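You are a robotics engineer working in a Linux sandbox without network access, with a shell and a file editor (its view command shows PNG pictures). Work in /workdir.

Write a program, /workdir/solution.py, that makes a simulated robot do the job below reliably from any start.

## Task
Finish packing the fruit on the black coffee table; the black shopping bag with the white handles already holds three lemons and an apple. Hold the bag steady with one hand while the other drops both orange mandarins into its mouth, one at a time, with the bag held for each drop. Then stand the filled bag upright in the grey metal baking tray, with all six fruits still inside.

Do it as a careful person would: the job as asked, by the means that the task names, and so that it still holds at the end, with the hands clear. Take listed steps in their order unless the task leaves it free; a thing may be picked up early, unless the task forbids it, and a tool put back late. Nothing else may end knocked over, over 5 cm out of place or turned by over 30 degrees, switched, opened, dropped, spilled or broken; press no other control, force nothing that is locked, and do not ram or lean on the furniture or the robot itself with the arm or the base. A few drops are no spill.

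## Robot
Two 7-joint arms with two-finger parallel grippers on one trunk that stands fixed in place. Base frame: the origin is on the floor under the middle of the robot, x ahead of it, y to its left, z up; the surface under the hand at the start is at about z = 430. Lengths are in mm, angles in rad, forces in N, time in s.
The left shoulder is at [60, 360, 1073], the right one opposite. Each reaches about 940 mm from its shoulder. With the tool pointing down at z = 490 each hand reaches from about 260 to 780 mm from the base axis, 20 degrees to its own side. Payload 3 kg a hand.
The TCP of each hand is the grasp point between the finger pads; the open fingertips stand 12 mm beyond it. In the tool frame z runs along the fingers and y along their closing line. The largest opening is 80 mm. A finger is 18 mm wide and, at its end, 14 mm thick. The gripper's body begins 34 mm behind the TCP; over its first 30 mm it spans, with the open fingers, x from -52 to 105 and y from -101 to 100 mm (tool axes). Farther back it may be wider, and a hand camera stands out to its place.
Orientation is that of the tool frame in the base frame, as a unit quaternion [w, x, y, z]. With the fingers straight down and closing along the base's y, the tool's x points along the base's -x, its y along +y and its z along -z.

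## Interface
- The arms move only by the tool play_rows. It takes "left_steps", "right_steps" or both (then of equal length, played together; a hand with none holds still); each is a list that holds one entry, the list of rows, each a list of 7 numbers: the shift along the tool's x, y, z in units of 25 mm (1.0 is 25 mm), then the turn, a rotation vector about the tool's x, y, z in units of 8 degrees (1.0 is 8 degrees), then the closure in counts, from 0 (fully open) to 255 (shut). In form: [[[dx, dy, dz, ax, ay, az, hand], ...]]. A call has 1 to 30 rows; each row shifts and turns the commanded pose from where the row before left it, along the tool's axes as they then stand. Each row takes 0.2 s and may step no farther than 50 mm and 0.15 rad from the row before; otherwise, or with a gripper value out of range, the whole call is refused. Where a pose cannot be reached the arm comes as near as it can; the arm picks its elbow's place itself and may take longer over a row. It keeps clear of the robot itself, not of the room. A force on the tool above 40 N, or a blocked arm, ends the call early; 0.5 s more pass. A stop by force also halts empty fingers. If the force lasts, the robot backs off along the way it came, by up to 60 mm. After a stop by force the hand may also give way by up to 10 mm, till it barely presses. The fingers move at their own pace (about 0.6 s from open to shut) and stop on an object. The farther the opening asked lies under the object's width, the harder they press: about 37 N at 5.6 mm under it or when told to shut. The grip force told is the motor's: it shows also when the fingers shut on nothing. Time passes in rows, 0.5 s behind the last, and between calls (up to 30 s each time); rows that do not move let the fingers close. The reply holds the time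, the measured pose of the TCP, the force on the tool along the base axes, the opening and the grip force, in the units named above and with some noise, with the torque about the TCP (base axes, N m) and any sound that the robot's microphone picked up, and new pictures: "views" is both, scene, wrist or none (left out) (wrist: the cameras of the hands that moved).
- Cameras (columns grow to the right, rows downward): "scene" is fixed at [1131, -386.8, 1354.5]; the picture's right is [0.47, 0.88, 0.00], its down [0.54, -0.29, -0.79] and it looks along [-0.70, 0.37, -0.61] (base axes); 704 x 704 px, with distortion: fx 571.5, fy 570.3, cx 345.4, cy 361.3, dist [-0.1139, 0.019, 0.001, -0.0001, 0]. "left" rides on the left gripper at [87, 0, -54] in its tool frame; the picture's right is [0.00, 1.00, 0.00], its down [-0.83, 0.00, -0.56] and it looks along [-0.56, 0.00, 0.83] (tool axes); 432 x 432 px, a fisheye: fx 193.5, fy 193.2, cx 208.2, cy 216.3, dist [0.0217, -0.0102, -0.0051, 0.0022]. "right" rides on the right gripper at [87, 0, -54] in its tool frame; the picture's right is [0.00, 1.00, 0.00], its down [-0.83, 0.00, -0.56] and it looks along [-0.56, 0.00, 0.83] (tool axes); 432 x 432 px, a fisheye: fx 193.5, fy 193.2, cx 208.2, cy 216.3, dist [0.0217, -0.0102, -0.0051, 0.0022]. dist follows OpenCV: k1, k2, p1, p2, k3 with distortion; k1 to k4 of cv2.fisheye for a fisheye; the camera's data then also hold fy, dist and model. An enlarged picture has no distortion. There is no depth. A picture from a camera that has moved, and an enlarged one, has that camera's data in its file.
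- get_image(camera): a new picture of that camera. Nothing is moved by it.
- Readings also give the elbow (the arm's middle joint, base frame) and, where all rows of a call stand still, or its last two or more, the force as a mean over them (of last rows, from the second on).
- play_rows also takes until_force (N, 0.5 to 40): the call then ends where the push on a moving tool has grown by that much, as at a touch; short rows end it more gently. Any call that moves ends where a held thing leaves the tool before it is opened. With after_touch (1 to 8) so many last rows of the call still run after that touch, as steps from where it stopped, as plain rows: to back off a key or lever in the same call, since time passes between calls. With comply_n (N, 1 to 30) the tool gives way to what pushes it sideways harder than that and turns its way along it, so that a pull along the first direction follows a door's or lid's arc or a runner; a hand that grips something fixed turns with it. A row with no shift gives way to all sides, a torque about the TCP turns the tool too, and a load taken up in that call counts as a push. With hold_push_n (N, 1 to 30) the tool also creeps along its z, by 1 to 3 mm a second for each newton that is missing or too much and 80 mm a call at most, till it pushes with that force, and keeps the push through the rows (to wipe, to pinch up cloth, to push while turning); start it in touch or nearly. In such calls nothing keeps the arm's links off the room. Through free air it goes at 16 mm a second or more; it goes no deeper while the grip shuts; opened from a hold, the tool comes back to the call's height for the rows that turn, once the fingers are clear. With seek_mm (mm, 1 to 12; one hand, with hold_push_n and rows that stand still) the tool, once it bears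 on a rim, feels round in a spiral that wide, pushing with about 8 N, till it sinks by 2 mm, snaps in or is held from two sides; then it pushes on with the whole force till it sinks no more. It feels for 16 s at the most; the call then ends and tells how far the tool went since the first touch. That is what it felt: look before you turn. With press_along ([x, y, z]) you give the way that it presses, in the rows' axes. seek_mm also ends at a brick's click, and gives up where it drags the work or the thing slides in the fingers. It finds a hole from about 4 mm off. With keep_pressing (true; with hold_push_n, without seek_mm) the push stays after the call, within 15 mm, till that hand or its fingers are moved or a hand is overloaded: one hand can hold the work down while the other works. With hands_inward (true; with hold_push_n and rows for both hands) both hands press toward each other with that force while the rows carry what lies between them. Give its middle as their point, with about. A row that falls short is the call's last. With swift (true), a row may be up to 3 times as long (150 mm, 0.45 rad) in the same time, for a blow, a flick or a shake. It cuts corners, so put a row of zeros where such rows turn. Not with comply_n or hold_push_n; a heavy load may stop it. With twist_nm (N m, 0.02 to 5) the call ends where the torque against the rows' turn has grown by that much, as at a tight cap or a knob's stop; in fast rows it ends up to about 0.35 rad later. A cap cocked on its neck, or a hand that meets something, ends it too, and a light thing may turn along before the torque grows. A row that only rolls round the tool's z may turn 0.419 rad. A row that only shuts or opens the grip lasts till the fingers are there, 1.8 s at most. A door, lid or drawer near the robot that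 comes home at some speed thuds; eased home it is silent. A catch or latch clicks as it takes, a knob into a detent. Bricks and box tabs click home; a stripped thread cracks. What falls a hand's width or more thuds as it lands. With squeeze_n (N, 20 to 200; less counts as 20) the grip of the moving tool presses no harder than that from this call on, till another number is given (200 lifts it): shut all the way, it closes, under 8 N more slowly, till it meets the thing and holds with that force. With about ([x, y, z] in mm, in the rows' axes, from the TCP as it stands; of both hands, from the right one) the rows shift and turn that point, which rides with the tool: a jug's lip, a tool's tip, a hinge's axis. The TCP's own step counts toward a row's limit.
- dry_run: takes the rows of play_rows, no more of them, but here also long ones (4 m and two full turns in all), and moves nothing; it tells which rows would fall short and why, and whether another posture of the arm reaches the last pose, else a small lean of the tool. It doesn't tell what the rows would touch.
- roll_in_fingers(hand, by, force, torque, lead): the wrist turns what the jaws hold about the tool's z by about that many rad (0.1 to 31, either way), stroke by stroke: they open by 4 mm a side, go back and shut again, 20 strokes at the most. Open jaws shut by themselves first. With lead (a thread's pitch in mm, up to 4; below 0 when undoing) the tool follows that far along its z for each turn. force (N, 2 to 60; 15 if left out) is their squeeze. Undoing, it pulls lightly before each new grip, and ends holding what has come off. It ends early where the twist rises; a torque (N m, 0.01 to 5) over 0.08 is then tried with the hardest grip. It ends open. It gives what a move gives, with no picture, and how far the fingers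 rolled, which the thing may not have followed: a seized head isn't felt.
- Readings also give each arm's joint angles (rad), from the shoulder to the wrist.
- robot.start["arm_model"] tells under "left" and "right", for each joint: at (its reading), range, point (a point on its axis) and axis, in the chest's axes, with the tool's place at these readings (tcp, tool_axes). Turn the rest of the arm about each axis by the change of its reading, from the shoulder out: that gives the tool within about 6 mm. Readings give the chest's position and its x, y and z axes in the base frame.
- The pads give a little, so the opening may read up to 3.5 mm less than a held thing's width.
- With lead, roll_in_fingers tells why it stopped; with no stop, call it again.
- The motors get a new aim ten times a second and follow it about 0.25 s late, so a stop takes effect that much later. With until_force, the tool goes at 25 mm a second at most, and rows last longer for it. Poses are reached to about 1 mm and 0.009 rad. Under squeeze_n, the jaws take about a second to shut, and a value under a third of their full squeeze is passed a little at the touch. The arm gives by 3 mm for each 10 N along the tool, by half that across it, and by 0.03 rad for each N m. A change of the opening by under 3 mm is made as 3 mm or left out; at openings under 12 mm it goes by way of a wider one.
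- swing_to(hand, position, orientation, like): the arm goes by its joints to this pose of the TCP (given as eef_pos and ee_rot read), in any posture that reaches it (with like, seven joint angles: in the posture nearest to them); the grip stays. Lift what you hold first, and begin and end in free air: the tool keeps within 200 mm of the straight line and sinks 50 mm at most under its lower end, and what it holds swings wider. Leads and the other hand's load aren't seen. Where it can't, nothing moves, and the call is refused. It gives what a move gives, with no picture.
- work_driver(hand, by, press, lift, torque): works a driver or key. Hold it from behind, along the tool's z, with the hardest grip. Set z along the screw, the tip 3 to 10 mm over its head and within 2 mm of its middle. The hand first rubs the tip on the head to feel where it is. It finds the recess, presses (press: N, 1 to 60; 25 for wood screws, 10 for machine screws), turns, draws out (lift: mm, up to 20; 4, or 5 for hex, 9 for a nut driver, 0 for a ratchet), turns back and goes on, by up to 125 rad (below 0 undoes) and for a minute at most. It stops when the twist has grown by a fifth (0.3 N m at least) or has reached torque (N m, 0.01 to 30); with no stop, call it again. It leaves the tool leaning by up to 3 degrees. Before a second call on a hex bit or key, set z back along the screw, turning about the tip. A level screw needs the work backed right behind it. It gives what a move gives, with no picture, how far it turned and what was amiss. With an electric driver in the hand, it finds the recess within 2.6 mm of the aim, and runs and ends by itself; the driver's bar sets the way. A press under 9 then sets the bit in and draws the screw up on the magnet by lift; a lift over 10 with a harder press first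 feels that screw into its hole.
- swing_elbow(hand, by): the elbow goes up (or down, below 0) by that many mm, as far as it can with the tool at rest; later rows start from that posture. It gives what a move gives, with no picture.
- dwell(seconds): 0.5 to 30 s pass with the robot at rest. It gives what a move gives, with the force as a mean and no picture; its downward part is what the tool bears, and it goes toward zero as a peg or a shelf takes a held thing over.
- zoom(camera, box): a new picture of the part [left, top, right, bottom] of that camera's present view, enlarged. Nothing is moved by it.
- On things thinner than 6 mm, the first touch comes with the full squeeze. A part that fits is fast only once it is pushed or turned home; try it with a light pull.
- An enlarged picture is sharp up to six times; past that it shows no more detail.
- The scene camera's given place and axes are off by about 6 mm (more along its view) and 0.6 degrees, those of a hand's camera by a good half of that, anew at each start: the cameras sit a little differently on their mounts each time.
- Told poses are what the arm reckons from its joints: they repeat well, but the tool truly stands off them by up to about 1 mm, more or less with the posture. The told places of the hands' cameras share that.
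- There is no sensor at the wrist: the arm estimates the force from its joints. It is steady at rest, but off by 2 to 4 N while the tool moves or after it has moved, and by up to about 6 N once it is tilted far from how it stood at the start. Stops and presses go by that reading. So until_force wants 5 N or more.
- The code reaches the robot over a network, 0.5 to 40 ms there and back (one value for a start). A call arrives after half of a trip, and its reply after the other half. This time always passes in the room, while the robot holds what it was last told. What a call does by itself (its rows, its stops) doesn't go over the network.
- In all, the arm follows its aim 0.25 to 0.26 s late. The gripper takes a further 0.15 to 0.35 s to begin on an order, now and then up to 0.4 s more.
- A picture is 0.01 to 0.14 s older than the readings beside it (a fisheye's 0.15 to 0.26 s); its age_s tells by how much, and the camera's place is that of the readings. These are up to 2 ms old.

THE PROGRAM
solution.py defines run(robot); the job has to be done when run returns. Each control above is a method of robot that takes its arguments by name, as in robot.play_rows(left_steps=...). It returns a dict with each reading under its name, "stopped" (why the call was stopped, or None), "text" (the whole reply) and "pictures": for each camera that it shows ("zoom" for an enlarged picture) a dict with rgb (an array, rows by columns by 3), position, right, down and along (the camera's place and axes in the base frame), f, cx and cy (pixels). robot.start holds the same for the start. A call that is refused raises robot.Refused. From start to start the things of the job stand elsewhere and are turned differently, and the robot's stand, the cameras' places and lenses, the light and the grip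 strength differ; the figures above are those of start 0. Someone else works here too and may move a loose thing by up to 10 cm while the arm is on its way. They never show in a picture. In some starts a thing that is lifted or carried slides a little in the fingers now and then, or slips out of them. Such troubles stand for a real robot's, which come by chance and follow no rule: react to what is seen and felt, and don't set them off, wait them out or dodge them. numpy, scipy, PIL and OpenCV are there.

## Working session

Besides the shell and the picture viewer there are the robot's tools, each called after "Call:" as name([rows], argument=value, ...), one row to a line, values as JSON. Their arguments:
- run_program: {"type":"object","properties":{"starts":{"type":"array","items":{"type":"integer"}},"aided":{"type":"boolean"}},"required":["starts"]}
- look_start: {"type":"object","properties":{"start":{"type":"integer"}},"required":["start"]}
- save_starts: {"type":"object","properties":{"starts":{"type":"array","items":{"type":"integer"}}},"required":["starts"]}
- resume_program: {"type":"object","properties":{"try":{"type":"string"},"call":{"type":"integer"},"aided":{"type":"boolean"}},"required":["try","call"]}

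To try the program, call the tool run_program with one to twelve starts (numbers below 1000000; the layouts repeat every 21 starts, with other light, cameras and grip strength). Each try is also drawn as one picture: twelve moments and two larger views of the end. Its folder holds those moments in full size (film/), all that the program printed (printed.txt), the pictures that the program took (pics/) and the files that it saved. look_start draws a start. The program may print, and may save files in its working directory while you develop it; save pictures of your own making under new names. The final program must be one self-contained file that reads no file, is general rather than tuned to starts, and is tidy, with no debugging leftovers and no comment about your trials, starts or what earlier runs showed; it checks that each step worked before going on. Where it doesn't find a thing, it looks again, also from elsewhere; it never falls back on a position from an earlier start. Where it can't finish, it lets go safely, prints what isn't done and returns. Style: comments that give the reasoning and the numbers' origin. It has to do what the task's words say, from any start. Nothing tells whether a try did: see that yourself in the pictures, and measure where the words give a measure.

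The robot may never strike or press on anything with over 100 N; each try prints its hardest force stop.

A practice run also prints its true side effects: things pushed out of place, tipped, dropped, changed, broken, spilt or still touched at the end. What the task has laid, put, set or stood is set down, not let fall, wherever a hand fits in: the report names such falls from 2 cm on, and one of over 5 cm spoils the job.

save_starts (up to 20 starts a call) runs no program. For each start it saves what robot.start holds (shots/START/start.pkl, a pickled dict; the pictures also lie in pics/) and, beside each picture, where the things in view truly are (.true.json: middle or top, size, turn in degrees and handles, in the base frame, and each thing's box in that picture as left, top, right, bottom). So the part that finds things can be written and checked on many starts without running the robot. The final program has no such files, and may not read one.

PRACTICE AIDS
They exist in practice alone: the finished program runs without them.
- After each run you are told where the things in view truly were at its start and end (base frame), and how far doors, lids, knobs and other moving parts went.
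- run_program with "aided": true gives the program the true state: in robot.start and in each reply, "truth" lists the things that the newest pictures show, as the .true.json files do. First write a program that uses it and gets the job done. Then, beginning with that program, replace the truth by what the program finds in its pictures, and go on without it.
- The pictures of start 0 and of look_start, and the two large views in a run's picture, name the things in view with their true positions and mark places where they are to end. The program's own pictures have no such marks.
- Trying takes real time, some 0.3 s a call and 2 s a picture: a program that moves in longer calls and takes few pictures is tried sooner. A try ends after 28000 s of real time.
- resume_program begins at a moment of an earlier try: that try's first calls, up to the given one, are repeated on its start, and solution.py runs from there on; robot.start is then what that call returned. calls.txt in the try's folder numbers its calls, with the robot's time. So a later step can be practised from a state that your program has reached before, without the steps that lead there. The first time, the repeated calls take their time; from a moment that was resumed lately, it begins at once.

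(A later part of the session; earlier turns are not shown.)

```bash
cd /workdir/dev && wc -l p*.py && cat p0_head.py p1_arm.py
```

```text
   63 p0_head.py
  113 p1_arm.py
  370 p2_see.py
  347 p3_plan.py
  647 p4_job.py
 1540 total
"""Drop two mandarins into a held shopping bag, then stand the bag in the baking tray.

Lengths are in mm and forces in N; angles are in rad, except in tables and where "deg" says so.
"""
import itertools
from collections import namedtuple
from functools import partial

import cv2
import numpy as np
from scipy.optimize import least_squares
from scipy.spatial.transform import Rotation

HANDS = ("left", "right")
OTHER = {"left": "right", "right": "left"}
SIDE = {"left": 1, "right": -1}

# Sizes of the things, as measured. Only their places are unknown.
TABLE_Z = 430.0
TABLE_HALF = np.array([275.0, 494.0])
CLUTTER_HEIGHT = 135.0          # the tissue box, the tallest other thing on the table
FRUIT_AT_START, FRUIT_AT_END = 4, 6     # in the bag, by the task's words
FRUIT_RADIUS = 30.0
FRUIT_Z = TABLE_Z + 24          # middle of a mandarin, which is 48 high
BAG_HALF = np.array([100.0, 128.0])
BAG_HEIGHT = 301.0
WALL_X = 98.0                   # middle of a long wall, which is 3 thick
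HANDLE_Y = 128.0                # the two arches stand on the bag's short walls
HANDLE_RADIUS = 7.0
HANDLE_SHIFT = 9.0              # both arches sit this far off the bag's middle, along their bar
BAR_HEIGHT = 371.5
# Middle line of half an arch: distance along the bar, height over the bag's foot.
ARCH = [(78, 304), (72, 322), (67, 343), (59, 363), (42, 371), (21, BAR_HEIGHT)]
TRAY_RIM = np.array([119.0, 163.5])     # half sizes of the dark band that the tray's rim shows
TRAY_RIM_HEIGHT = 13.0
TRAY_HALF = np.array([125.0, 170.0])
TRAY_FLOOR = 4.0
TRAY_HEIGHT = 18.0


def unit(vectors):
    return vectors / (np.linalg.norm(vectors, axis=-1, keepdims=True) + 1e-9)


def turn(axis, angle):
    """Rotation matrix about a base axis; an array of angles gives a stack of them."""
    vectors = np.multiply.outer(angle, np.eye(3)["xyz".index(axis)])
    return rotation(vectors)


def rotation(vectors):
    """Rotation matrices of rotation vectors, for any leading shape."""
    vectors = np.asarray(vectors, float)
    return Rotation.from_rotvec(vectors.reshape(-1, 3)).as_matrix().reshape(vectors.shape + (3,))


def rotation_vector(matrices):
    return Rotation.from_matrix(matrices.reshape(-1, 3, 3)).as_rotvec().reshape(matrices.shape[:-1])


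def wrap(angle, period=2 * np.pi):
    return (angle + period / 2) % period - period / 2


# ---------------------------------------------------------------- the arms

DOWN = np.diag([-1.0, 1.0, -1.0])       # fingers down, closing along the base's y

CAMERA_AT = np.array([87.0, 0.0, -54.0])
# The hand as balls (x, y, z, radius) in the tool frame, from the given sizes of palm and camera.
HAND_BALLS = np.array(
    [(0, y, z, 33) for y in (-74, -37, 0, 37, 74) for z in (-64, -88)]
    + [(-36, 0, -58, 22), (*CAMERA_AT, 24), (55, 0, -72, 22)]
    + [(0, y, -125, 32) for y in (-62, 62)]
    + [(0, 0, z, 56) for z in (-135, -185, -235)], float)


def finger_balls(opening):
    """Both fingers as balls, tips first; they thicken towards the palm."""
    return np.array([(0, side * (opening / 2 + out), z, radius)
                     for out, z, radius in ((7, 3, 11), (10, -13, 12), (18, -30, 15))
                     for side in (-1, 1)], float)


class Arm:
    """Kinematics of one arm from the robot's own model, for many postures at once."""

    def __init__(self, hand, start):
        model = start["arm_model"][hand]
        chest, chest_axes = np.array(start["chest position"]), np.array(start["chest axes"])
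        self.rest = np.array(model["at"], float)
        self.limits = np.array(model["range"], float)
        self.points = np.array(model["point"], float) @ chest_axes + chest
        self.axes = unit(np.array(model["axis"], float) @ chest_axes)
        self.tcp = np.array(model["tcp"], float) @ chest_axes + chest
        self.tool = (np.array(model["tool_axes"], float) @ chest_axes).T
        shoulder, upper, elbow, wrist = self.points[1:5]
        self.shoulder = shoulder
        fore = self.axes[4] * np.sign(self.axes[4] @ (wrist - elbow))
        side = -SIDE[hand] * self.axes[5]
        # (link, middle, radius): the links are about 125 thick, and the forearm bows towards the other arm.
        balls = [(2, shoulder + (upper - shoulder) * part, 68) for part in (0.1, 0.5, 0.85)]
        balls += [(3, elbow + self.axes[3] * out, 62) for out in (-45, 45)]
        balls += [(4, wrist - fore * back + side * out, radius) for back, out, radius in
                  ((310, 0, 62), (230, 0, 62), (160, 50, 52), (85, 85, 42), (0, 78, 55), (0, 0, 58))]
        self.ball_link = [ball[0] for ball in balls]
        self.ball_rest = np.array([ball[1] for ball in balls])
        self.ball_radius = np.array([ball[2] for ball in balls], float)
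        self.failed_postures = []       # those that led to a setback; plans shun them, so as not to repeat it

    def links(self, joints):
        """Rotation and shift of each link against the rest posture, from the shoulder out."""
        turns = rotation((joints - self.rest)[..., None] * self.axes)
        frame, shift = np.eye(3), np.zeros(3)
        frames, shifts = [], []
        for index, point in enumerate(self.points):
            turned = frame @ turns[..., index, :, :]
            shift = shift + frame @ point - turned @ point
            frame = turned
            frames.append(frame)
            shifts.append(shift)
        return np.stack(frames, -3), np.stack(shifts, -2)

    def balls(self, joints, opening=80.0):
        """The whole arm as balls (x, y, z, radius); the six of the fingers come first."""
        frames, shifts = self.links(joints)
        hand = np.vstack([finger_balls(opening), HAND_BALLS])
        link = [6] * len(hand) + self.ball_link
        rest = np.vstack([hand[:, :3] @ self.tool.T + self.tcp, self.ball_rest])
        middles = np.einsum("...bij,bj->...bi", frames[..., link, :, :], rest) + shifts[..., link, :]
        radii = np.broadcast_to(np.r_[hand[:, 3], self.ball_radius], middles.shape[:-1])
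        return np.concatenate([middles, radii[..., None]], -1)

    def step(self, joints, poses):
        """One least-squares step towards the poses, and the miss (mm) from before that step.

        The arm's own control takes the smallest joint change too, so this foretells its elbow.
        """
        frames, shifts = self.links(joints)
        points = np.einsum("nbij,bj->nbi", frames, self.points) + shifts
        axes = np.einsum("nbij,bj->nbi", frames, self.axes)
        tcp = frames[:, 6] @ self.tcp + shifts[:, 6]
        twist = rotation_vector(poses[..., :3] @ (frames[:, 6] @ self.tool).transpose(0, 2, 1))
        error = np.hstack([(poses[..., 3] - tcp) / 1000, twist])
        columns = np.concatenate([np.cross(axes, tcp[:, None] - points) / 1000, axes], -1)
        # A joint that would run into its limit stops there, and the others make up for it.
        change, moving = np.zeros_like(joints), np.ones(joints.shape, bool)
        for _ in range(2):
            rest = error - np.einsum("nb,nbi->ni", change * ~moving, columns)
            free = columns * moving[..., None]
            normal = free.transpose(0, 2, 1) @ free + 2e-5 * np.eye(6)
            wish = (free @ np.linalg.solve(normal, rest[..., None]))[..., 0]
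            wish = wish / np.maximum(np.abs(wish).max(1, keepdims=True) / 0.5, 1) + change * ~moving
            change = np.clip(joints + wish, *self.limits.T) - joints
            moving &= np.abs(change - wish) < 1e-9
            if moving.all():
                break
        return joints + change, 1000 * np.linalg.norm(error, axis=1)

    def solve(self, poses, swivel):
        """Elbow-up postures for the poses, begun with the upper arm rolled by `swivel`, and misses."""
        way = poses[..., 3] - self.shoulder
        joints = np.tile([0, 0, 0, 1.7, 0, 0.5, 0.0], (len(poses), 1))
        joints[:, 0] = np.arctan2(way[:, 1], way[:, 0]) * self.axes[0, 2]
        joints[:, 1] = 0.3 - way[:, 2] / 550
        joints[:, 2] = swivel
        # The last joint gets the whole spin at once, the way round that lies within its range.
        tool = self.links(joints)[0][:, 6] @ self.tool
        left_over = tool.transpose(0, 2, 1) @ poses[..., :3]
        spin = np.arctan2(left_over[:, 1, 0] - left_over[:, 0, 1], left_over[:, 0, 0] + left_over[:, 1, 1])
        middle = self.limits[6].mean()
        joints[:, 6] = middle + wrap(spin * np.sign(self.axes[6] @ self.tool[:, 2]) - middle)
        for _ in range(9):
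            joints, miss = self.step(joints, poses)
        return joints, miss
```

```bash
cd /workdir/dev && cat p4_job.py
```

```text
# ---------------------------------------------------------------- moving

SQUEEZE = 20            # the least there is; it carries either load and neither dents nor crumples
TOUCH = 9               # the force reading wanders by up to 4 while the arm moves
# Openings that mean a thing is held: its thickness, less what the pads give.
HELD_WIDTH = {"mandarin": (42, 68), "rim": (1.2, 9), "handle": (-1, 5)}


class Setback(Exception):
    """A step did not work out; the job is taken up again from a fresh look."""


class Body:
    """The robot's controls, in poses instead of rows."""

    def __init__(self, robot):
        self.robot = robot
        self.reading = dict(robot.start)
        self.arms = {hand: Arm(hand, robot.start) for hand in HANDS}
        self.load = dict.fromkeys(HANDS)
        self.way_back = {hand: [] for hand in HANDS}
        self.last_swing = None

    def pose(self, hand):
        w, *xyz = self.reading[hand + "_ee_rot"]
        return make_poses(self.reading[hand + "_eef_pos"], Rotation.from_quat([*xyz, w]).as_matrix())

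    def joints(self, hand):
        return np.array(self.reading[hand + "_joint angles"], float)

    def width(self, hand):
        return self.reading[hand + "_gripper_width"]

    def balls(self, hand):
        return self.arms[hand].balls(self.joints(hand), self.width(hand))

    def holding(self, load):
        return [hand for hand in HANDS if self.load[hand] == load]

    def view(self, hand):
        self.reading.update(self.robot.get_image(camera=hand))
        own = self.balls(hand)[:16] + [0, 0, 0, 3]      # fingers and palm
        if self.load[hand] == "mandarin":
            own = np.vstack([own, [*self.pose(hand)[:, 3], FRUIT_RADIUS + 8]])
        return View(self.reading["pictures"][hand], np.vstack([own, self.balls(OTHER[hand]) + [0, 0, 0, 8]]))

    def views(self):
        return [self.view(hand) for hand in HANDS]

    def rows(self, hand, steps):
        rows, before = [], self.pose(hand)
        for step in steps:
            shift = before[:, :3].T @ (step[:, 3] - before[:, 3])
            twist = rotation_vector(before[:, :3].T @ step[:, :3])
            rows.append([*map(float, shift / 25), *map(float, np.degrees(twist) / 8), 255 * bool(self.load[hand])])
            before = step
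        return [rows]

    def follow(self, paths, length=35, angle=0.12, **options):
        """Move hands together through poses, by so many mm and rad a row. Gives why it stopped, if it did."""
        hands = list(paths)
        steps = subdivide(np.array([[self.pose(hand), *paths[hand]] for hand in hands]), length, angle)
        for part in np.array_split(steps, -(-steps.shape[1] // 30), axis=1):
            rows = {hand + "_steps": self.rows(hand, own) for hand, own in zip(hands, part)}
            self.reading.update(self.robot.play_rows(**rows, **options))
            if self.reading["stopped"]:
                return self.reading["stopped"]
            for hand, own in zip(hands, part):
                if np.linalg.norm(self.pose(hand)[:, 3] - own[-1, :, 3]) > 8:
                    return f"the {hand} hand fell short"
        return None

    def move(self, paths, length=35, angle=0.12, **options):
        """Follow paths and make sure that the hands arrived with what they held."""
        stopped = self.follow(paths, length, angle, **options)
        self.check_grips()
        if stopped:
            raise Setback(stopped)

    def enter(self, hand, plan):
        """Swing to the top of a planned path and go down to its first stop."""
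        top, first = plan.path[:2]
        self.last_swing = hand, plan.top
        *xyz, w = Rotation.from_matrix(top[:, :3]).as_quat().tolist()
        self.reading.update(self.robot.swing_to(hand=hand, position=top[:, 3].tolist(), orientation=[w, *xyz],
                                                like=plan.top.tolist()))
        self.check_grips()
        if self.reading["stopped"]:
            raise Setback(self.reading["stopped"])
        if top[2, 3] > first[2, 3]:
            self.way_back[hand] = [top]
            self.move({hand: [first]})

    def shun_last_swing(self):
        if self.last_swing:
            hand, posture = self.last_swing
            self.arms[hand].failed_postures.append(posture)

    def approach(self, grips):
        """Bring hands from their hover poses to grips, slowly enough to stop at a touch."""
        for hand, grip in grips.items():
            self.way_back[hand] = list(descents(backed_off(grip, HOVER))[::-1])
        self.move({hand: [backed_off(grip, HOVER * 0.7)] for hand, grip in grips.items()}, 20)
        self.move({hand: [grip] for hand, grip in grips.items()}, 5, until_force=TOUCH)

    def retreat(self, hands):
        """Go back the way the hands came: along the fingers first, or they would hook a handle."""
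        paths = {hand: self.way_back[hand] for hand in hands if self.way_back[hand]}
        if len({len(path) for path in paths.values()}) > 1:
            for hand in paths:
                self.retreat([hand])
        elif paths:
            stopped = self.follow(paths, 25)
            if not stopped:
                self.way_back.update({hand: [] for hand in paths})
            self.check_grips()
            if stopped:
                raise Setback(stopped)

    def set_grip(self, hands, load):
        """Shut hands on a load, or open them with None."""
        self.load.update(dict.fromkeys(hands, load))
        rows = {hand + "_steps": [[[0] * 6 + [255 * bool(load)]] * 4] for hand in hands}
        self.reading.update(self.robot.play_rows(**rows, squeeze_n=SQUEEZE))
        if load:
            self.check_grips()

    def lost(self):
        """The hands that are shut without their load between the fingers."""
        return [hand for hand, load in self.load.items()
                if load and not HELD_WIDTH[load][0] < self.width(hand) < HELD_WIDTH[load][1]]

    def check_grips(self):
        for hand in self.lost():
            raise Setback(f"the {hand} hand does not hold the {self.load[hand]}")


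# ---------------------------------------------------------------- the job

LOOK_SPINS = np.radians([0, -45, 45, -90, 90, 180])
LEVEL = np.radians(3)       # the cameras' errors fake a lean up to this; on the tray's rim it is more
TOP = [0, 0, BAR_HEIGHT]


class Job:
    def __init__(self, robot):
        self.body = Body(robot)
        self.room = Room()
        self.way_round = 0.0            # evidence so far that room.bag is the right way round
        self.inside = FRUIT_AT_START    # fruit in the bag, as last counted
        self.wanted = FRUIT_AT_END      # less, once a fruit has been searched for in vain
        self.dropper = None
        self.rings = {}
        self.pattern = None             # the fruit in the bag, as the hands at the handles last saw it
        self.stray = np.zeros(2)        # how far it has shifted along the bars, and turned, against room.bag
        # The place along the bars at which the bag hangs upright: first guessed between their middle and its own.
        self.balance = HANDLE_SHIFT / 2
        self.on_rim = False             # whether the bag stood too high when it was last set down
        self.left_upright = False       # whether it was seen upright as the hands last let go of it

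    def room_for(self, hand):
        return self.room._replace(other_arm=self.body.balls(OTHER[hand]))

    def plan(self, planner, hand, *arguments):
        return planner(self.body.arms[hand], self.body.joints(hand), self.room_for(hand), *arguments)

    def act(self, planner, hand, *arguments):
        """Plan an action and go to its first stop. Gives its last pose."""
        plan = self.plan(planner, hand, *arguments)
        if plan is None:
            self.park(hand)     # a swing that is blocked from here may be free from there
            plan = self.plan(planner, hand, *arguments)
        if plan is None:
            raise Setback(f"the {hand} arm has no free way")
        self.body.enter(hand, plan)
        return plan.path[-1]

    def bag_hand(self):
        """The hand on the bag's side."""
        return "right" if self.room.bag and self.room.bag.foot[1] < 0 else "left"

    # ---- looking

    def look_from(self, hand, eye, spins=LOOK_SPINS):
        """The view from about a place, in a list that is empty if the hand cannot go there."""
        plan = self.plan(plan_look, hand, np.array(eye, float), spins)
        if plan is None:
            return []
        self.body.enter(hand, plan)
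        view = self.body.view(hand)
        self.body.retreat([hand])
        return [view]

    def go_aside(self, hand, x=520, y=290):
        """Go high over the hand's own side, where it overlooks the table. Gives whether there was a way."""
        plan = self.plan(plan_look, hand, np.array([x, y * SIDE[hand], 1100.0]), [0.0])
        if plan and np.abs(plan.top - self.body.joints(hand)).max() > 0.1:
            self.body.enter(hand, plan)
        return bool(plan)

    def park(self, *hands):
        for hand in hands:
            # An arm that reaches far across is boxed in by the other one, which then makes way.
            if not self.go_aside(hand) and self.body.load[OTHER[hand]] != "rim":
                self.go_aside(OTHER[hand], 380, 680)
                self.go_aside(hand)
                self.go_aside(OTHER[hand])

    def looks(self):
        """More and more views of the table: from both sides first, then from further places."""
        free = [hand for hand in HANDS if self.body.load[hand] != "rim"]
        self.park(*free)
        views = [self.body.view(hand) for hand in free]
        yield views
        # Between them these places see the table on all sides of the bag, wherever it stands.
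        for x, y in ((620, 0), (380, 0), (700, 250), (700, -250), (330, 450), (330, -450), (620, 500), (620, -500)):
            hand = max(free, key=lambda hand: SIDE[hand] * (y or -SIDE[self.bag_hand()]))
            views += self.look_from(hand, [x, y, 1000])
            self.park(hand)
            yield views

    def note_bag(self, bag, views, at_handles=False):
        """Take over a sighting of the bag, keeping count of which way round it stands."""
        # Only the tray's rim can make it lean, and only two hands near the handles see a lean truly.
        if not (at_handles and self.near_tray(bag, 20) and (self.on_rim or bag.lean > LEVEL)):
            bag = upright(views, bag)
            # Its height is then that of its ground, which is known better than it is seen.
            bag = Placed([*bag.foot[:2], TABLE_Z + TRAY_FLOOR * self.near_tray(bag, 0), bag.yaw, 0, 0])
        if self.room.bag and np.cos(bag.yaw - self.room.bag.yaw) < 0:
            bag = other_way_round(bag)
        self.way_round += rim_evidence(views, bag) - rim_evidence(views, other_way_round(bag))
        if self.way_round < 0:
            bag, self.way_round = other_way_round(bag), -self.way_round
        self.room = self.room._replace(bag=bag)

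    def interpret(self, views):
        """Find all the things in some views. Gives what is missing, or None."""
        if self.stands_in_tray():
            # The bag now hides the tray, and both have been seen better from near by.
            self.room = self.room._replace(mandarins=find_mandarins(views, *self.room[:2]))
            return "a mandarin" if self.fruit_known() < self.wanted else None
        if not self.body.holding("rim"):
            fit = find_bag(views, self.room)
            if not good(fit, 14):
                return "the bag"
            self.note_bag(fit.placed, views)
        if not self.room.table:
            self.room = self.room._replace(table=find_table(views, self.room.bag))
        table, bag, tray, clutter = self.room[:4]
        fit = find_tray(views, self.room)
        # From afar a faint tray will do at first: it is measured from near by before it is used.
        if good(fit, 20) or (not tray and fit.share >= 0.6):
            if not tray or np.linalg.norm((fit.placed.foot - tray.foot)[:2]) > 15:
                tray, clutter = fit.placed, find_clutter(views, table, bag, fit.placed)
        if not tray:
            return "the tray"
        self.room = Room(table, bag, tray, clutter, find_mandarins(views, table, bag))
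        return "a mandarin" if self.fruit_known() < self.wanted else None

    def fruit_known(self):
        return self.inside + len(self.room.mandarins) + len(self.body.holding("mandarin"))

    def survey(self):
        """Look over the table till everything is found. Gives the views."""
        for views in self.looks():
            missing = self.interpret(views)
            if not missing:
                return views
        if missing != "a mandarin":
            raise Setback(f"cannot find {missing}")
        self.wanted = self.fruit_known()
        return views

    def see_bag(self, limit, must_show=True):
        """Look at the handles with both hands; the bag must still be where it was, within a limit."""
        views = self.body.views()
        fit, before = find_bag(views, self.room), self.room.bag
        bag = fit.placed if np.cos(fit.placed.yaw - before.yaw) > 0 else other_way_round(fit.placed)
        elsewhere = np.linalg.norm((bag.to_base(TOP) - before.to_base(TOP))[:2]) > limit
        # So near by, shade hides a part of the handles from the fit.
        faint = fit.share < 0.5 or fit.visible < 6
        if (elsewhere or faint) and (must_show or good(fit, 14)):
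            raise Setback("the bag is no longer where it was")
        return bag, views

    def release(self):
        """Let go of the standing bag. Hands that leave the handles stop to see whether it leans."""
        hands = self.body.holding("rim") + self.body.holding("handle")
        if not hands:
            return
        hovers = {hand: backed_off(self.body.pose(hand), HOVER) for hand in hands}
        self.body.way_back.update({hand: list(descents(hovers[hand])[::-1]) for hand in hands})
        self.body.set_grip(hands, None)
        if len(hands) == 2:
            self.left_upright = False
            self.body.move({hand: [hovers[hand]] for hand in hands}, 25)
            self.note_bag(*self.see_bag(60), at_handles=True)
            self.left_upright = not self.on_rim and self.room.bag.lean < LEVEL
        self.body.retreat(hands)

    # ---- mandarins

    def pick(self, hand, mandarin):
        grip = self.act(plan_pick, hand, mandarin)
        seen = self.see_mandarin(hand, mandarin, 25)
        self.body.approach({hand: moved(grip, seen - mandarin)})
        self.see_mandarin(hand, seen, 13)       # the open fingers leave it 12 on either side
        self.body.set_grip([hand], "mandarin")
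        self.room = self.room.without(seen)
        self.body.retreat([hand])

    def see_mandarin(self, hand, expected, limit):
        seen = centre_fruit(self.body.view(hand), expected, near=True)
        if seen is None or np.linalg.norm(seen - expected) > limit:
            raise Setback("the mandarin is no longer where it was")
< truncated lines 317-342 >
...room = room._replace(mandarins=[*room.mandarins, places[index]])
        self.body.retreat([hand])

    def best_hold(self, holder):
        """The hold, on either long wall, that is easiest together with the other hand's drop."""
        arms, dropper = self.body.arms, OTHER[holder]
        best = np.inf, None
        for hold in filter(None, (self.plan(plan_hold, holder, wall) for wall in (-1, 1))):
            room = self.room._replace(other_arm=arms[holder].balls(hold.bottom))
            drop = plan_drop(arms[dropper], self.body.joints(dropper), room)
            if drop and hold.cost + drop.cost < best[0]:
                best = hold.cost + drop.cost, hold
        if not best[1]:
            raise Setback("one hand cannot hold the bag while the other reaches its mouth")
        return best[1]

    def holder_balls(self, holder):
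        """The holding arm, as it holds the bag or is going to."""
        if self.body.load[holder] == "rim":
            return self.body.balls(holder)
        return self.body.arms[holder].balls(self.best_hold(holder).bottom)

    def can_pick(self, hand, mandarin, other_arm):
        room = self.room._replace(other_arm=other_arm)
        return plan_pick(self.body.arms[hand], self.body.joints(hand), room, mandarin) is not None

    def bring_within_reach(self):
        """Let the holding hand first move any mandarin that the dropping hand cannot get at."""
        holder = OTHER[self.dropper]
        holding = self.holder_balls(holder)
        for mandarin in self.room.mandarins:
            if not self.can_pick(self.dropper, mandarin, holding):
                self.release()
                self.park(self.dropper)
                self.pick(holder, mandarin)
                self.put_down(holder)

    def hold(self, hand):
        plan = self.best_hold(hand)
        self.body.enter(hand, plan)
        # From here the fingers may hide the handles. They leave the wall 38 a side, and stop at a touch.
        self.see_bag(30, must_show=False)
        self.body.approach({hand: plan.path[-1]})
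        _, views = self.see_bag(30)
        self.body.set_grip([hand], "rim")
        self.inside = max(count_fruit(views[HANDS.index(hand)], self.room.bag), self.inside)

    def drop(self, hand):
        """Let the mandarin fall into the held bag; the holding hand's camera sees it arrive."""
        self.body.approach({hand: self.act(plan_drop, hand)})
        self.body.set_grip([hand], None)
        self.body.retreat([hand])
        before, self.inside = self.inside, count_fruit(self.body.view(OTHER[hand]), self.room.bag)
        if self.inside <= before:
            raise Setback("the mandarin does not show in the bag")

    def pack(self):
        self.dropper = dropper = self.dropper or OTHER[self.bag_hand()]
        holder = OTHER[dropper]
        if self.body.load[holder] == "mandarin":
            self.put_down(holder)
        self.bring_within_reach()
        if not self.body.load[holder]:
            self.hold(holder)
        shoulder = self.body.arms[dropper].shoulder
        while self.room.mandarins or self.body.load[dropper]:
            if not self.body.load[dropper]:
                self.pick(dropper, max(self.room.mandarins, key=lambda place: np.linalg.norm(place - shoulder)))
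            self.drop(dropper)
        self.release()

    # ---- the bag

    def measure_tray(self):
        """Fit the tray from near by: from straight above, or from all sides if the bag stands on it."""
        tray, bag = self.room.tray, self.room.bag
        yaw = wrap(tray.yaw, np.pi)
        if self.near_tray(bag, 0):
            spots = [([x, y, 470], LOOK_SPINS) for x, y in ((0, 270), (230, 0), (0, -270), (-230, 0))]
        else:
            spots = [([0, 0, 350], [yaw + spin]) for spin in (0, np.pi)]    # both ways round, so that errors cancel
        views = []
        for spot, spins in spots:
            eye = tray.to_base(spot)
            hand = "left" if eye[1] > 0 else "right"
            self.park(OTHER[hand])
            views += self.look_from(hand, eye, spins)
        for views in itertools.chain([views] if views else [], self.looks()):
            fit = find_tray(views, self.room)
            if good(fit, 20):
                self.room = self.room._replace(tray=fit.placed)
                if np.linalg.norm((fit.placed.foot - tray.foot)[:2]) < 40:
                    return
                self.room = self.room._replace(clutter=find_clutter(views, *self.room[:3]))
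                raise Setback("the tray is no longer where it was")
        raise Setback("cannot find the tray")

    def near_tray(self, bag, margin):
        """Whether the bag's foot lies over a part of the tray, give or take a margin."""
        tray = self.room.tray
        return bool(tray) and tray.outside(bag.to_base(np.vstack(outline(BAG_HALF, 0))), TRAY_HALF).min() < margin

    def take_handles(self, rings):
        """From the hover poses, where both bars show best: aim anew, and close the rings round them."""
        from_above = self.room.bag
        bag, views = self.see_bag(20)
        self.note_bag(bag, views, at_handles=True)
        bag = self.room.bag
        if np.cos(bag.yaw - from_above.yaw) < 0:
            raise Setback("the bag stands the other way round")
        # Along the bars these slanted views are no better than the one from above, so both count alike.
        self.room = self.room._replace(bag=bag.shifted(bag.to_own(from_above.to_base(TOP))[0] / 2))
        self.pattern, self.stray = fruit_pattern(views, self.room.bag), np.zeros(2)
        self.close_rings(rings)

    def close_rings(self, rings):
        self.rings = rings
        self.body.approach({hand: ring_poses(rings[hand], [self.room.bag], [0])[0] for hand in HANDS})
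        # On the way down the handles come to hide half of the fruit, so a poorer match has to do.
        self.track_fruit(0.2)
        if self.note_standing() > 15:
            raise Setback("the bag is no longer where it was")
        self.body.set_grip(HANDS, "handle")

    def move_bag(self, places, parts):
        """Take the bag through some places, at 50 mm/s: then it hardly swings and its fruit lies still."""
        self.body.move({hand: ring_poses(ring, places, parts) for hand, ring in self.rings.items()}, 10, 0.035)
        self.room = self.room._replace(bag=places[-1])

    def bag_in_rings(self):
        """The upright pose that puts the bars through the rings, wherever the hands have got to."""
        bars = np.array([backed_off(self.body.pose(hand), RING_DEPTH)[:, 3] for hand in HANDS])
        own = np.array([[self.rings[hand].along, self.rings[hand].side * HANDLE_Y, BAR_HEIGHT] for hand in HANDS])
        (x, y, _), (own_x, own_y, _) = bars[0] - bars[1], own[0] - own[1]
        yaw = self.room.bag.yaw + wrap(np.arctan2(y, x) - np.arctan2(own_y, own_x) - self.room.bag.yaw)
        return Placed([*(bars.mean(0) - turn("z", yaw) @ own.mean(0)), yaw, 0, 0])

    def set_down(self):
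        """Lower the hands till the bag stands, with the bars loose in their rings."""
        bag = self.bag_in_rings()
        ground = TABLE_Z + TRAY_FLOOR * self.near_tray(bag, 0)
        paths = {}
        for hand in HANDS:
            bar_z = backed_off(self.body.pose(hand), RING_DEPTH)[2, 3]
            paths[hand] = [moved(self.body.pose(hand), [0, 0, min(ground + BAR_HEIGHT - bar_z, 0)])]
        # Only a force means that it stands; a call also ends where the load leaves the hands.
        if "force" not in (self.body.follow(paths, 3, until_force=12) or "force"):
            self.body.follow(paths, 3, until_force=12)
        bag = self.bag_in_rings()
        # The tray's rim stands 14 over its floor, and the rings take up 7 of that.
        self.on_rim = bag.foot[2] > ground + 5
        self.room = self.room._replace(bag=Placed([*bag.foot[:2], ground, bag.yaw, 0, 0]))

    def strayed_bag(self):
        slide, spin = self.stray
        return Placed(self.room.bag.shifted(slide).pose + [0, 0, 0, spin, 0, 0])

    def track_fruit(self, least_match=0.35):
        """Shut fingers cannot tell whether they hold a bar, but the fruit shows whether the bag has come along."""
        views = self.body.views()
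        drift = fruit_drift(self.pattern, views, self.strayed_bag())
        # From one look to the next the same fruit matches by two thirds or more. In the rings the bag sinks
        # by 6. With one handle out it tilts by 5 deg, which shifts its foot by 30.
        if drift.match < least_match or drift.z < -18 or abs(drift.y) > 15:
            raise Setback("the bag is not where the hands are")
        self.stray = self.stray + [drift.x, drift.spin]
        self.pattern = fruit_pattern(views, self.strayed_bag())

    def note_standing(self):
        """Take over how the standing bag has slid along its bars and turned under the hands. Gives the slide."""
        slide, spin = self.stray
        self.room, self.stray = self.room._replace(bag=self.strayed_bag()), np.zeros(2)
        self.rings = {hand: ring._replace(along=ring.along - slide + ring.side * HANDLE_Y * spin)
                      for hand, ring in self.rings.items()}
        return abs(slide)

    def hop(self, goal, part):
        """Lift the bag just clear of the tray's rim and set it down at a goal near by.

        Gives how far its foot hung out to one side, and by how much it missed the goal.
        """
        self.move_bag([Placed(place.pose + [0, 0, 28, 0, 0, 0]) for place in (self.room.bag, goal)], [part, part])
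        self.track_fruit()
        askew = self.stray[0]
        self.set_down()
        self.track_fruit()
        return askew, self.note_standing()

    def find_balance(self):
        """Try how the bag hangs, and shift the rings over its weight. Askew, it might land on the tray's rim."""
        for _ in range(3):
            before = self.rings
            askew, _ = self.hop(self.room.bag, 0)
            # That much is made good as it lands and rights itself: the bars then slide through the rings.
            if abs(askew) < 17:
                break
            # Just lifted, it swings out twice as far as its weight lies off the rings.
            self.body.set_grip(HANDS, None)
            self.close_rings({hand: ring._replace(along=np.clip(ring.along - askew / 2, *ON_BAR))
                              for hand, ring in before.items()})
        self.balance = np.mean([ring.along for ring in self.rings.values()])

    def stand_in_tray(self):
        self.measure_tray()
        self.park(*HANDS)
        goal = Placed([*self.room.tray.foot[:2], TABLE_Z + TRAY_FLOOR, self.room.tray.yaw, 0, 0])
        joints = {hand: self.body.joints(hand) for hand in HANDS}
        order = self.bag_hand(), OTHER[self.bag_hand()]
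        carry = plan_carry(self.body.arms, joints, order[0], self.room, goal, self.balance)
        if carry is None:
            raise Setback("the arms cannot carry the bag to the tray")
        for hand in order:
            self.body.enter(hand, carry.plans[hand])
        self.take_handles(carry.rings)
        if not self.near_tray(self.room.bag, 0):
            self.find_balance()
        _, way = plan_way(self.room, self.room.bag, carry.end)
        if not way:
            raise Setback("the bag has no free way")
        parts = np.linspace(0, 1, len(way))
        for stretch in (slice(0, 1), slice(1, 4), slice(4, 8), slice(8, None)):
            self.move_bag(way[stretch], parts[stretch])
            self.track_fruit()
        self.set_down()
        self.track_fruit()
        miss = self.note_standing()
        # The tray's floor leaves the bag 15 a side, and the places of both are known to about 4.
        for _ in range(2):
            if miss > 7:
                _, miss = self.hop(carry.end, 1)
        self.release()

    def look_into_bag(self, views):
        """Count the fruit from straight above, which also shows the bag's place best."""
        hand = self.bag_hand()
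        above = self.look_from(hand, self.room.bag.to_base([0, 0, BAR_HEIGHT + 130]))
        self.park(hand)
        fit = find_bag(views + above, self.room)
        if good(fit, 14) and not self.stands_in_tray():
            self.note_bag(fit.placed, views + above)
        if above:
            self.inside = count_fruit(above[0], self.room.bag)
        if self.inside < self.wanted:
            raise Setback("a fruit does not show in the bag")

    def stands_in_tray(self):
        """Whether the bag was left upright inside the tray's rim. Had the tray been moved, the bag would lean."""
        corners = np.vstack(outline(BAG_HALF, 0, 1))
        return self.left_upright and self.room.tray.outside(self.room.bag.to_base(corners), TRAY_HALF).max() < 0

    def recover(self):
        """Bring the hands back up after a setback; a good grip on the standing bag or a fruit is kept."""
        if self.body.holding("handle"):
            self.set_down()
            self.release()
        if self.body.lost():
            self.body.set_grip(self.body.lost(), None)
        self.body.retreat([hand for hand in HANDS if self.body.load[hand] != "rim"])

    def advance(self):
        """Look at how things stand and do the next part. Gives whether there was nothing left to do."""
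        self.recover()
        views = self.survey()
        if self.room.mandarins or self.body.holding("mandarin"):
            self.pack()
        elif self.body.holding("rim"):
            self.release()
        else:
            self.look_into_bag(views)
            if self.stands_in_tray():
                return True
            self.stand_in_tray()
        return False

    def let_go(self):
        """End with empty hands, clear of everything; one step's failing does not hold up the next."""
        steps = [self.recover, *(partial(self.put_down, hand, False) for hand in self.body.holding("mandarin")),
                 self.release, partial(self.park, *HANDS)]
        for step in steps:
            try:
                step()
            except (Setback, self.body.robot.Refused) as setback:
                print("While letting go:", setback)


def run(robot):
    job = Job(robot)
    standing = False
    # Three rounds do it when all goes well: pack, carry, check.
    for _ in range(12):
        try:
            standing = job.advance()
        except (Setback, robot.Refused) as setback:
            print("Setback:", setback)
            job.body.shun_last_swing()
        if standing:
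            break
    else:
        job.let_go()
        print("Not done: the bag has not been seen to stand upright in the tray.")
    if job.room.mandarins:
        print(f"Not done: {len(job.room.mandarins)} of the mandarins still lie on the table.")
    elif job.inside < FRUIT_AT_END:
        print(f"Not confirmed: {job.inside} of the {FRUIT_AT_END} fruits show in the bag; one may hide another.")
    elif standing:
        print("Done: the bag stands in the tray with all its fruit.")
```

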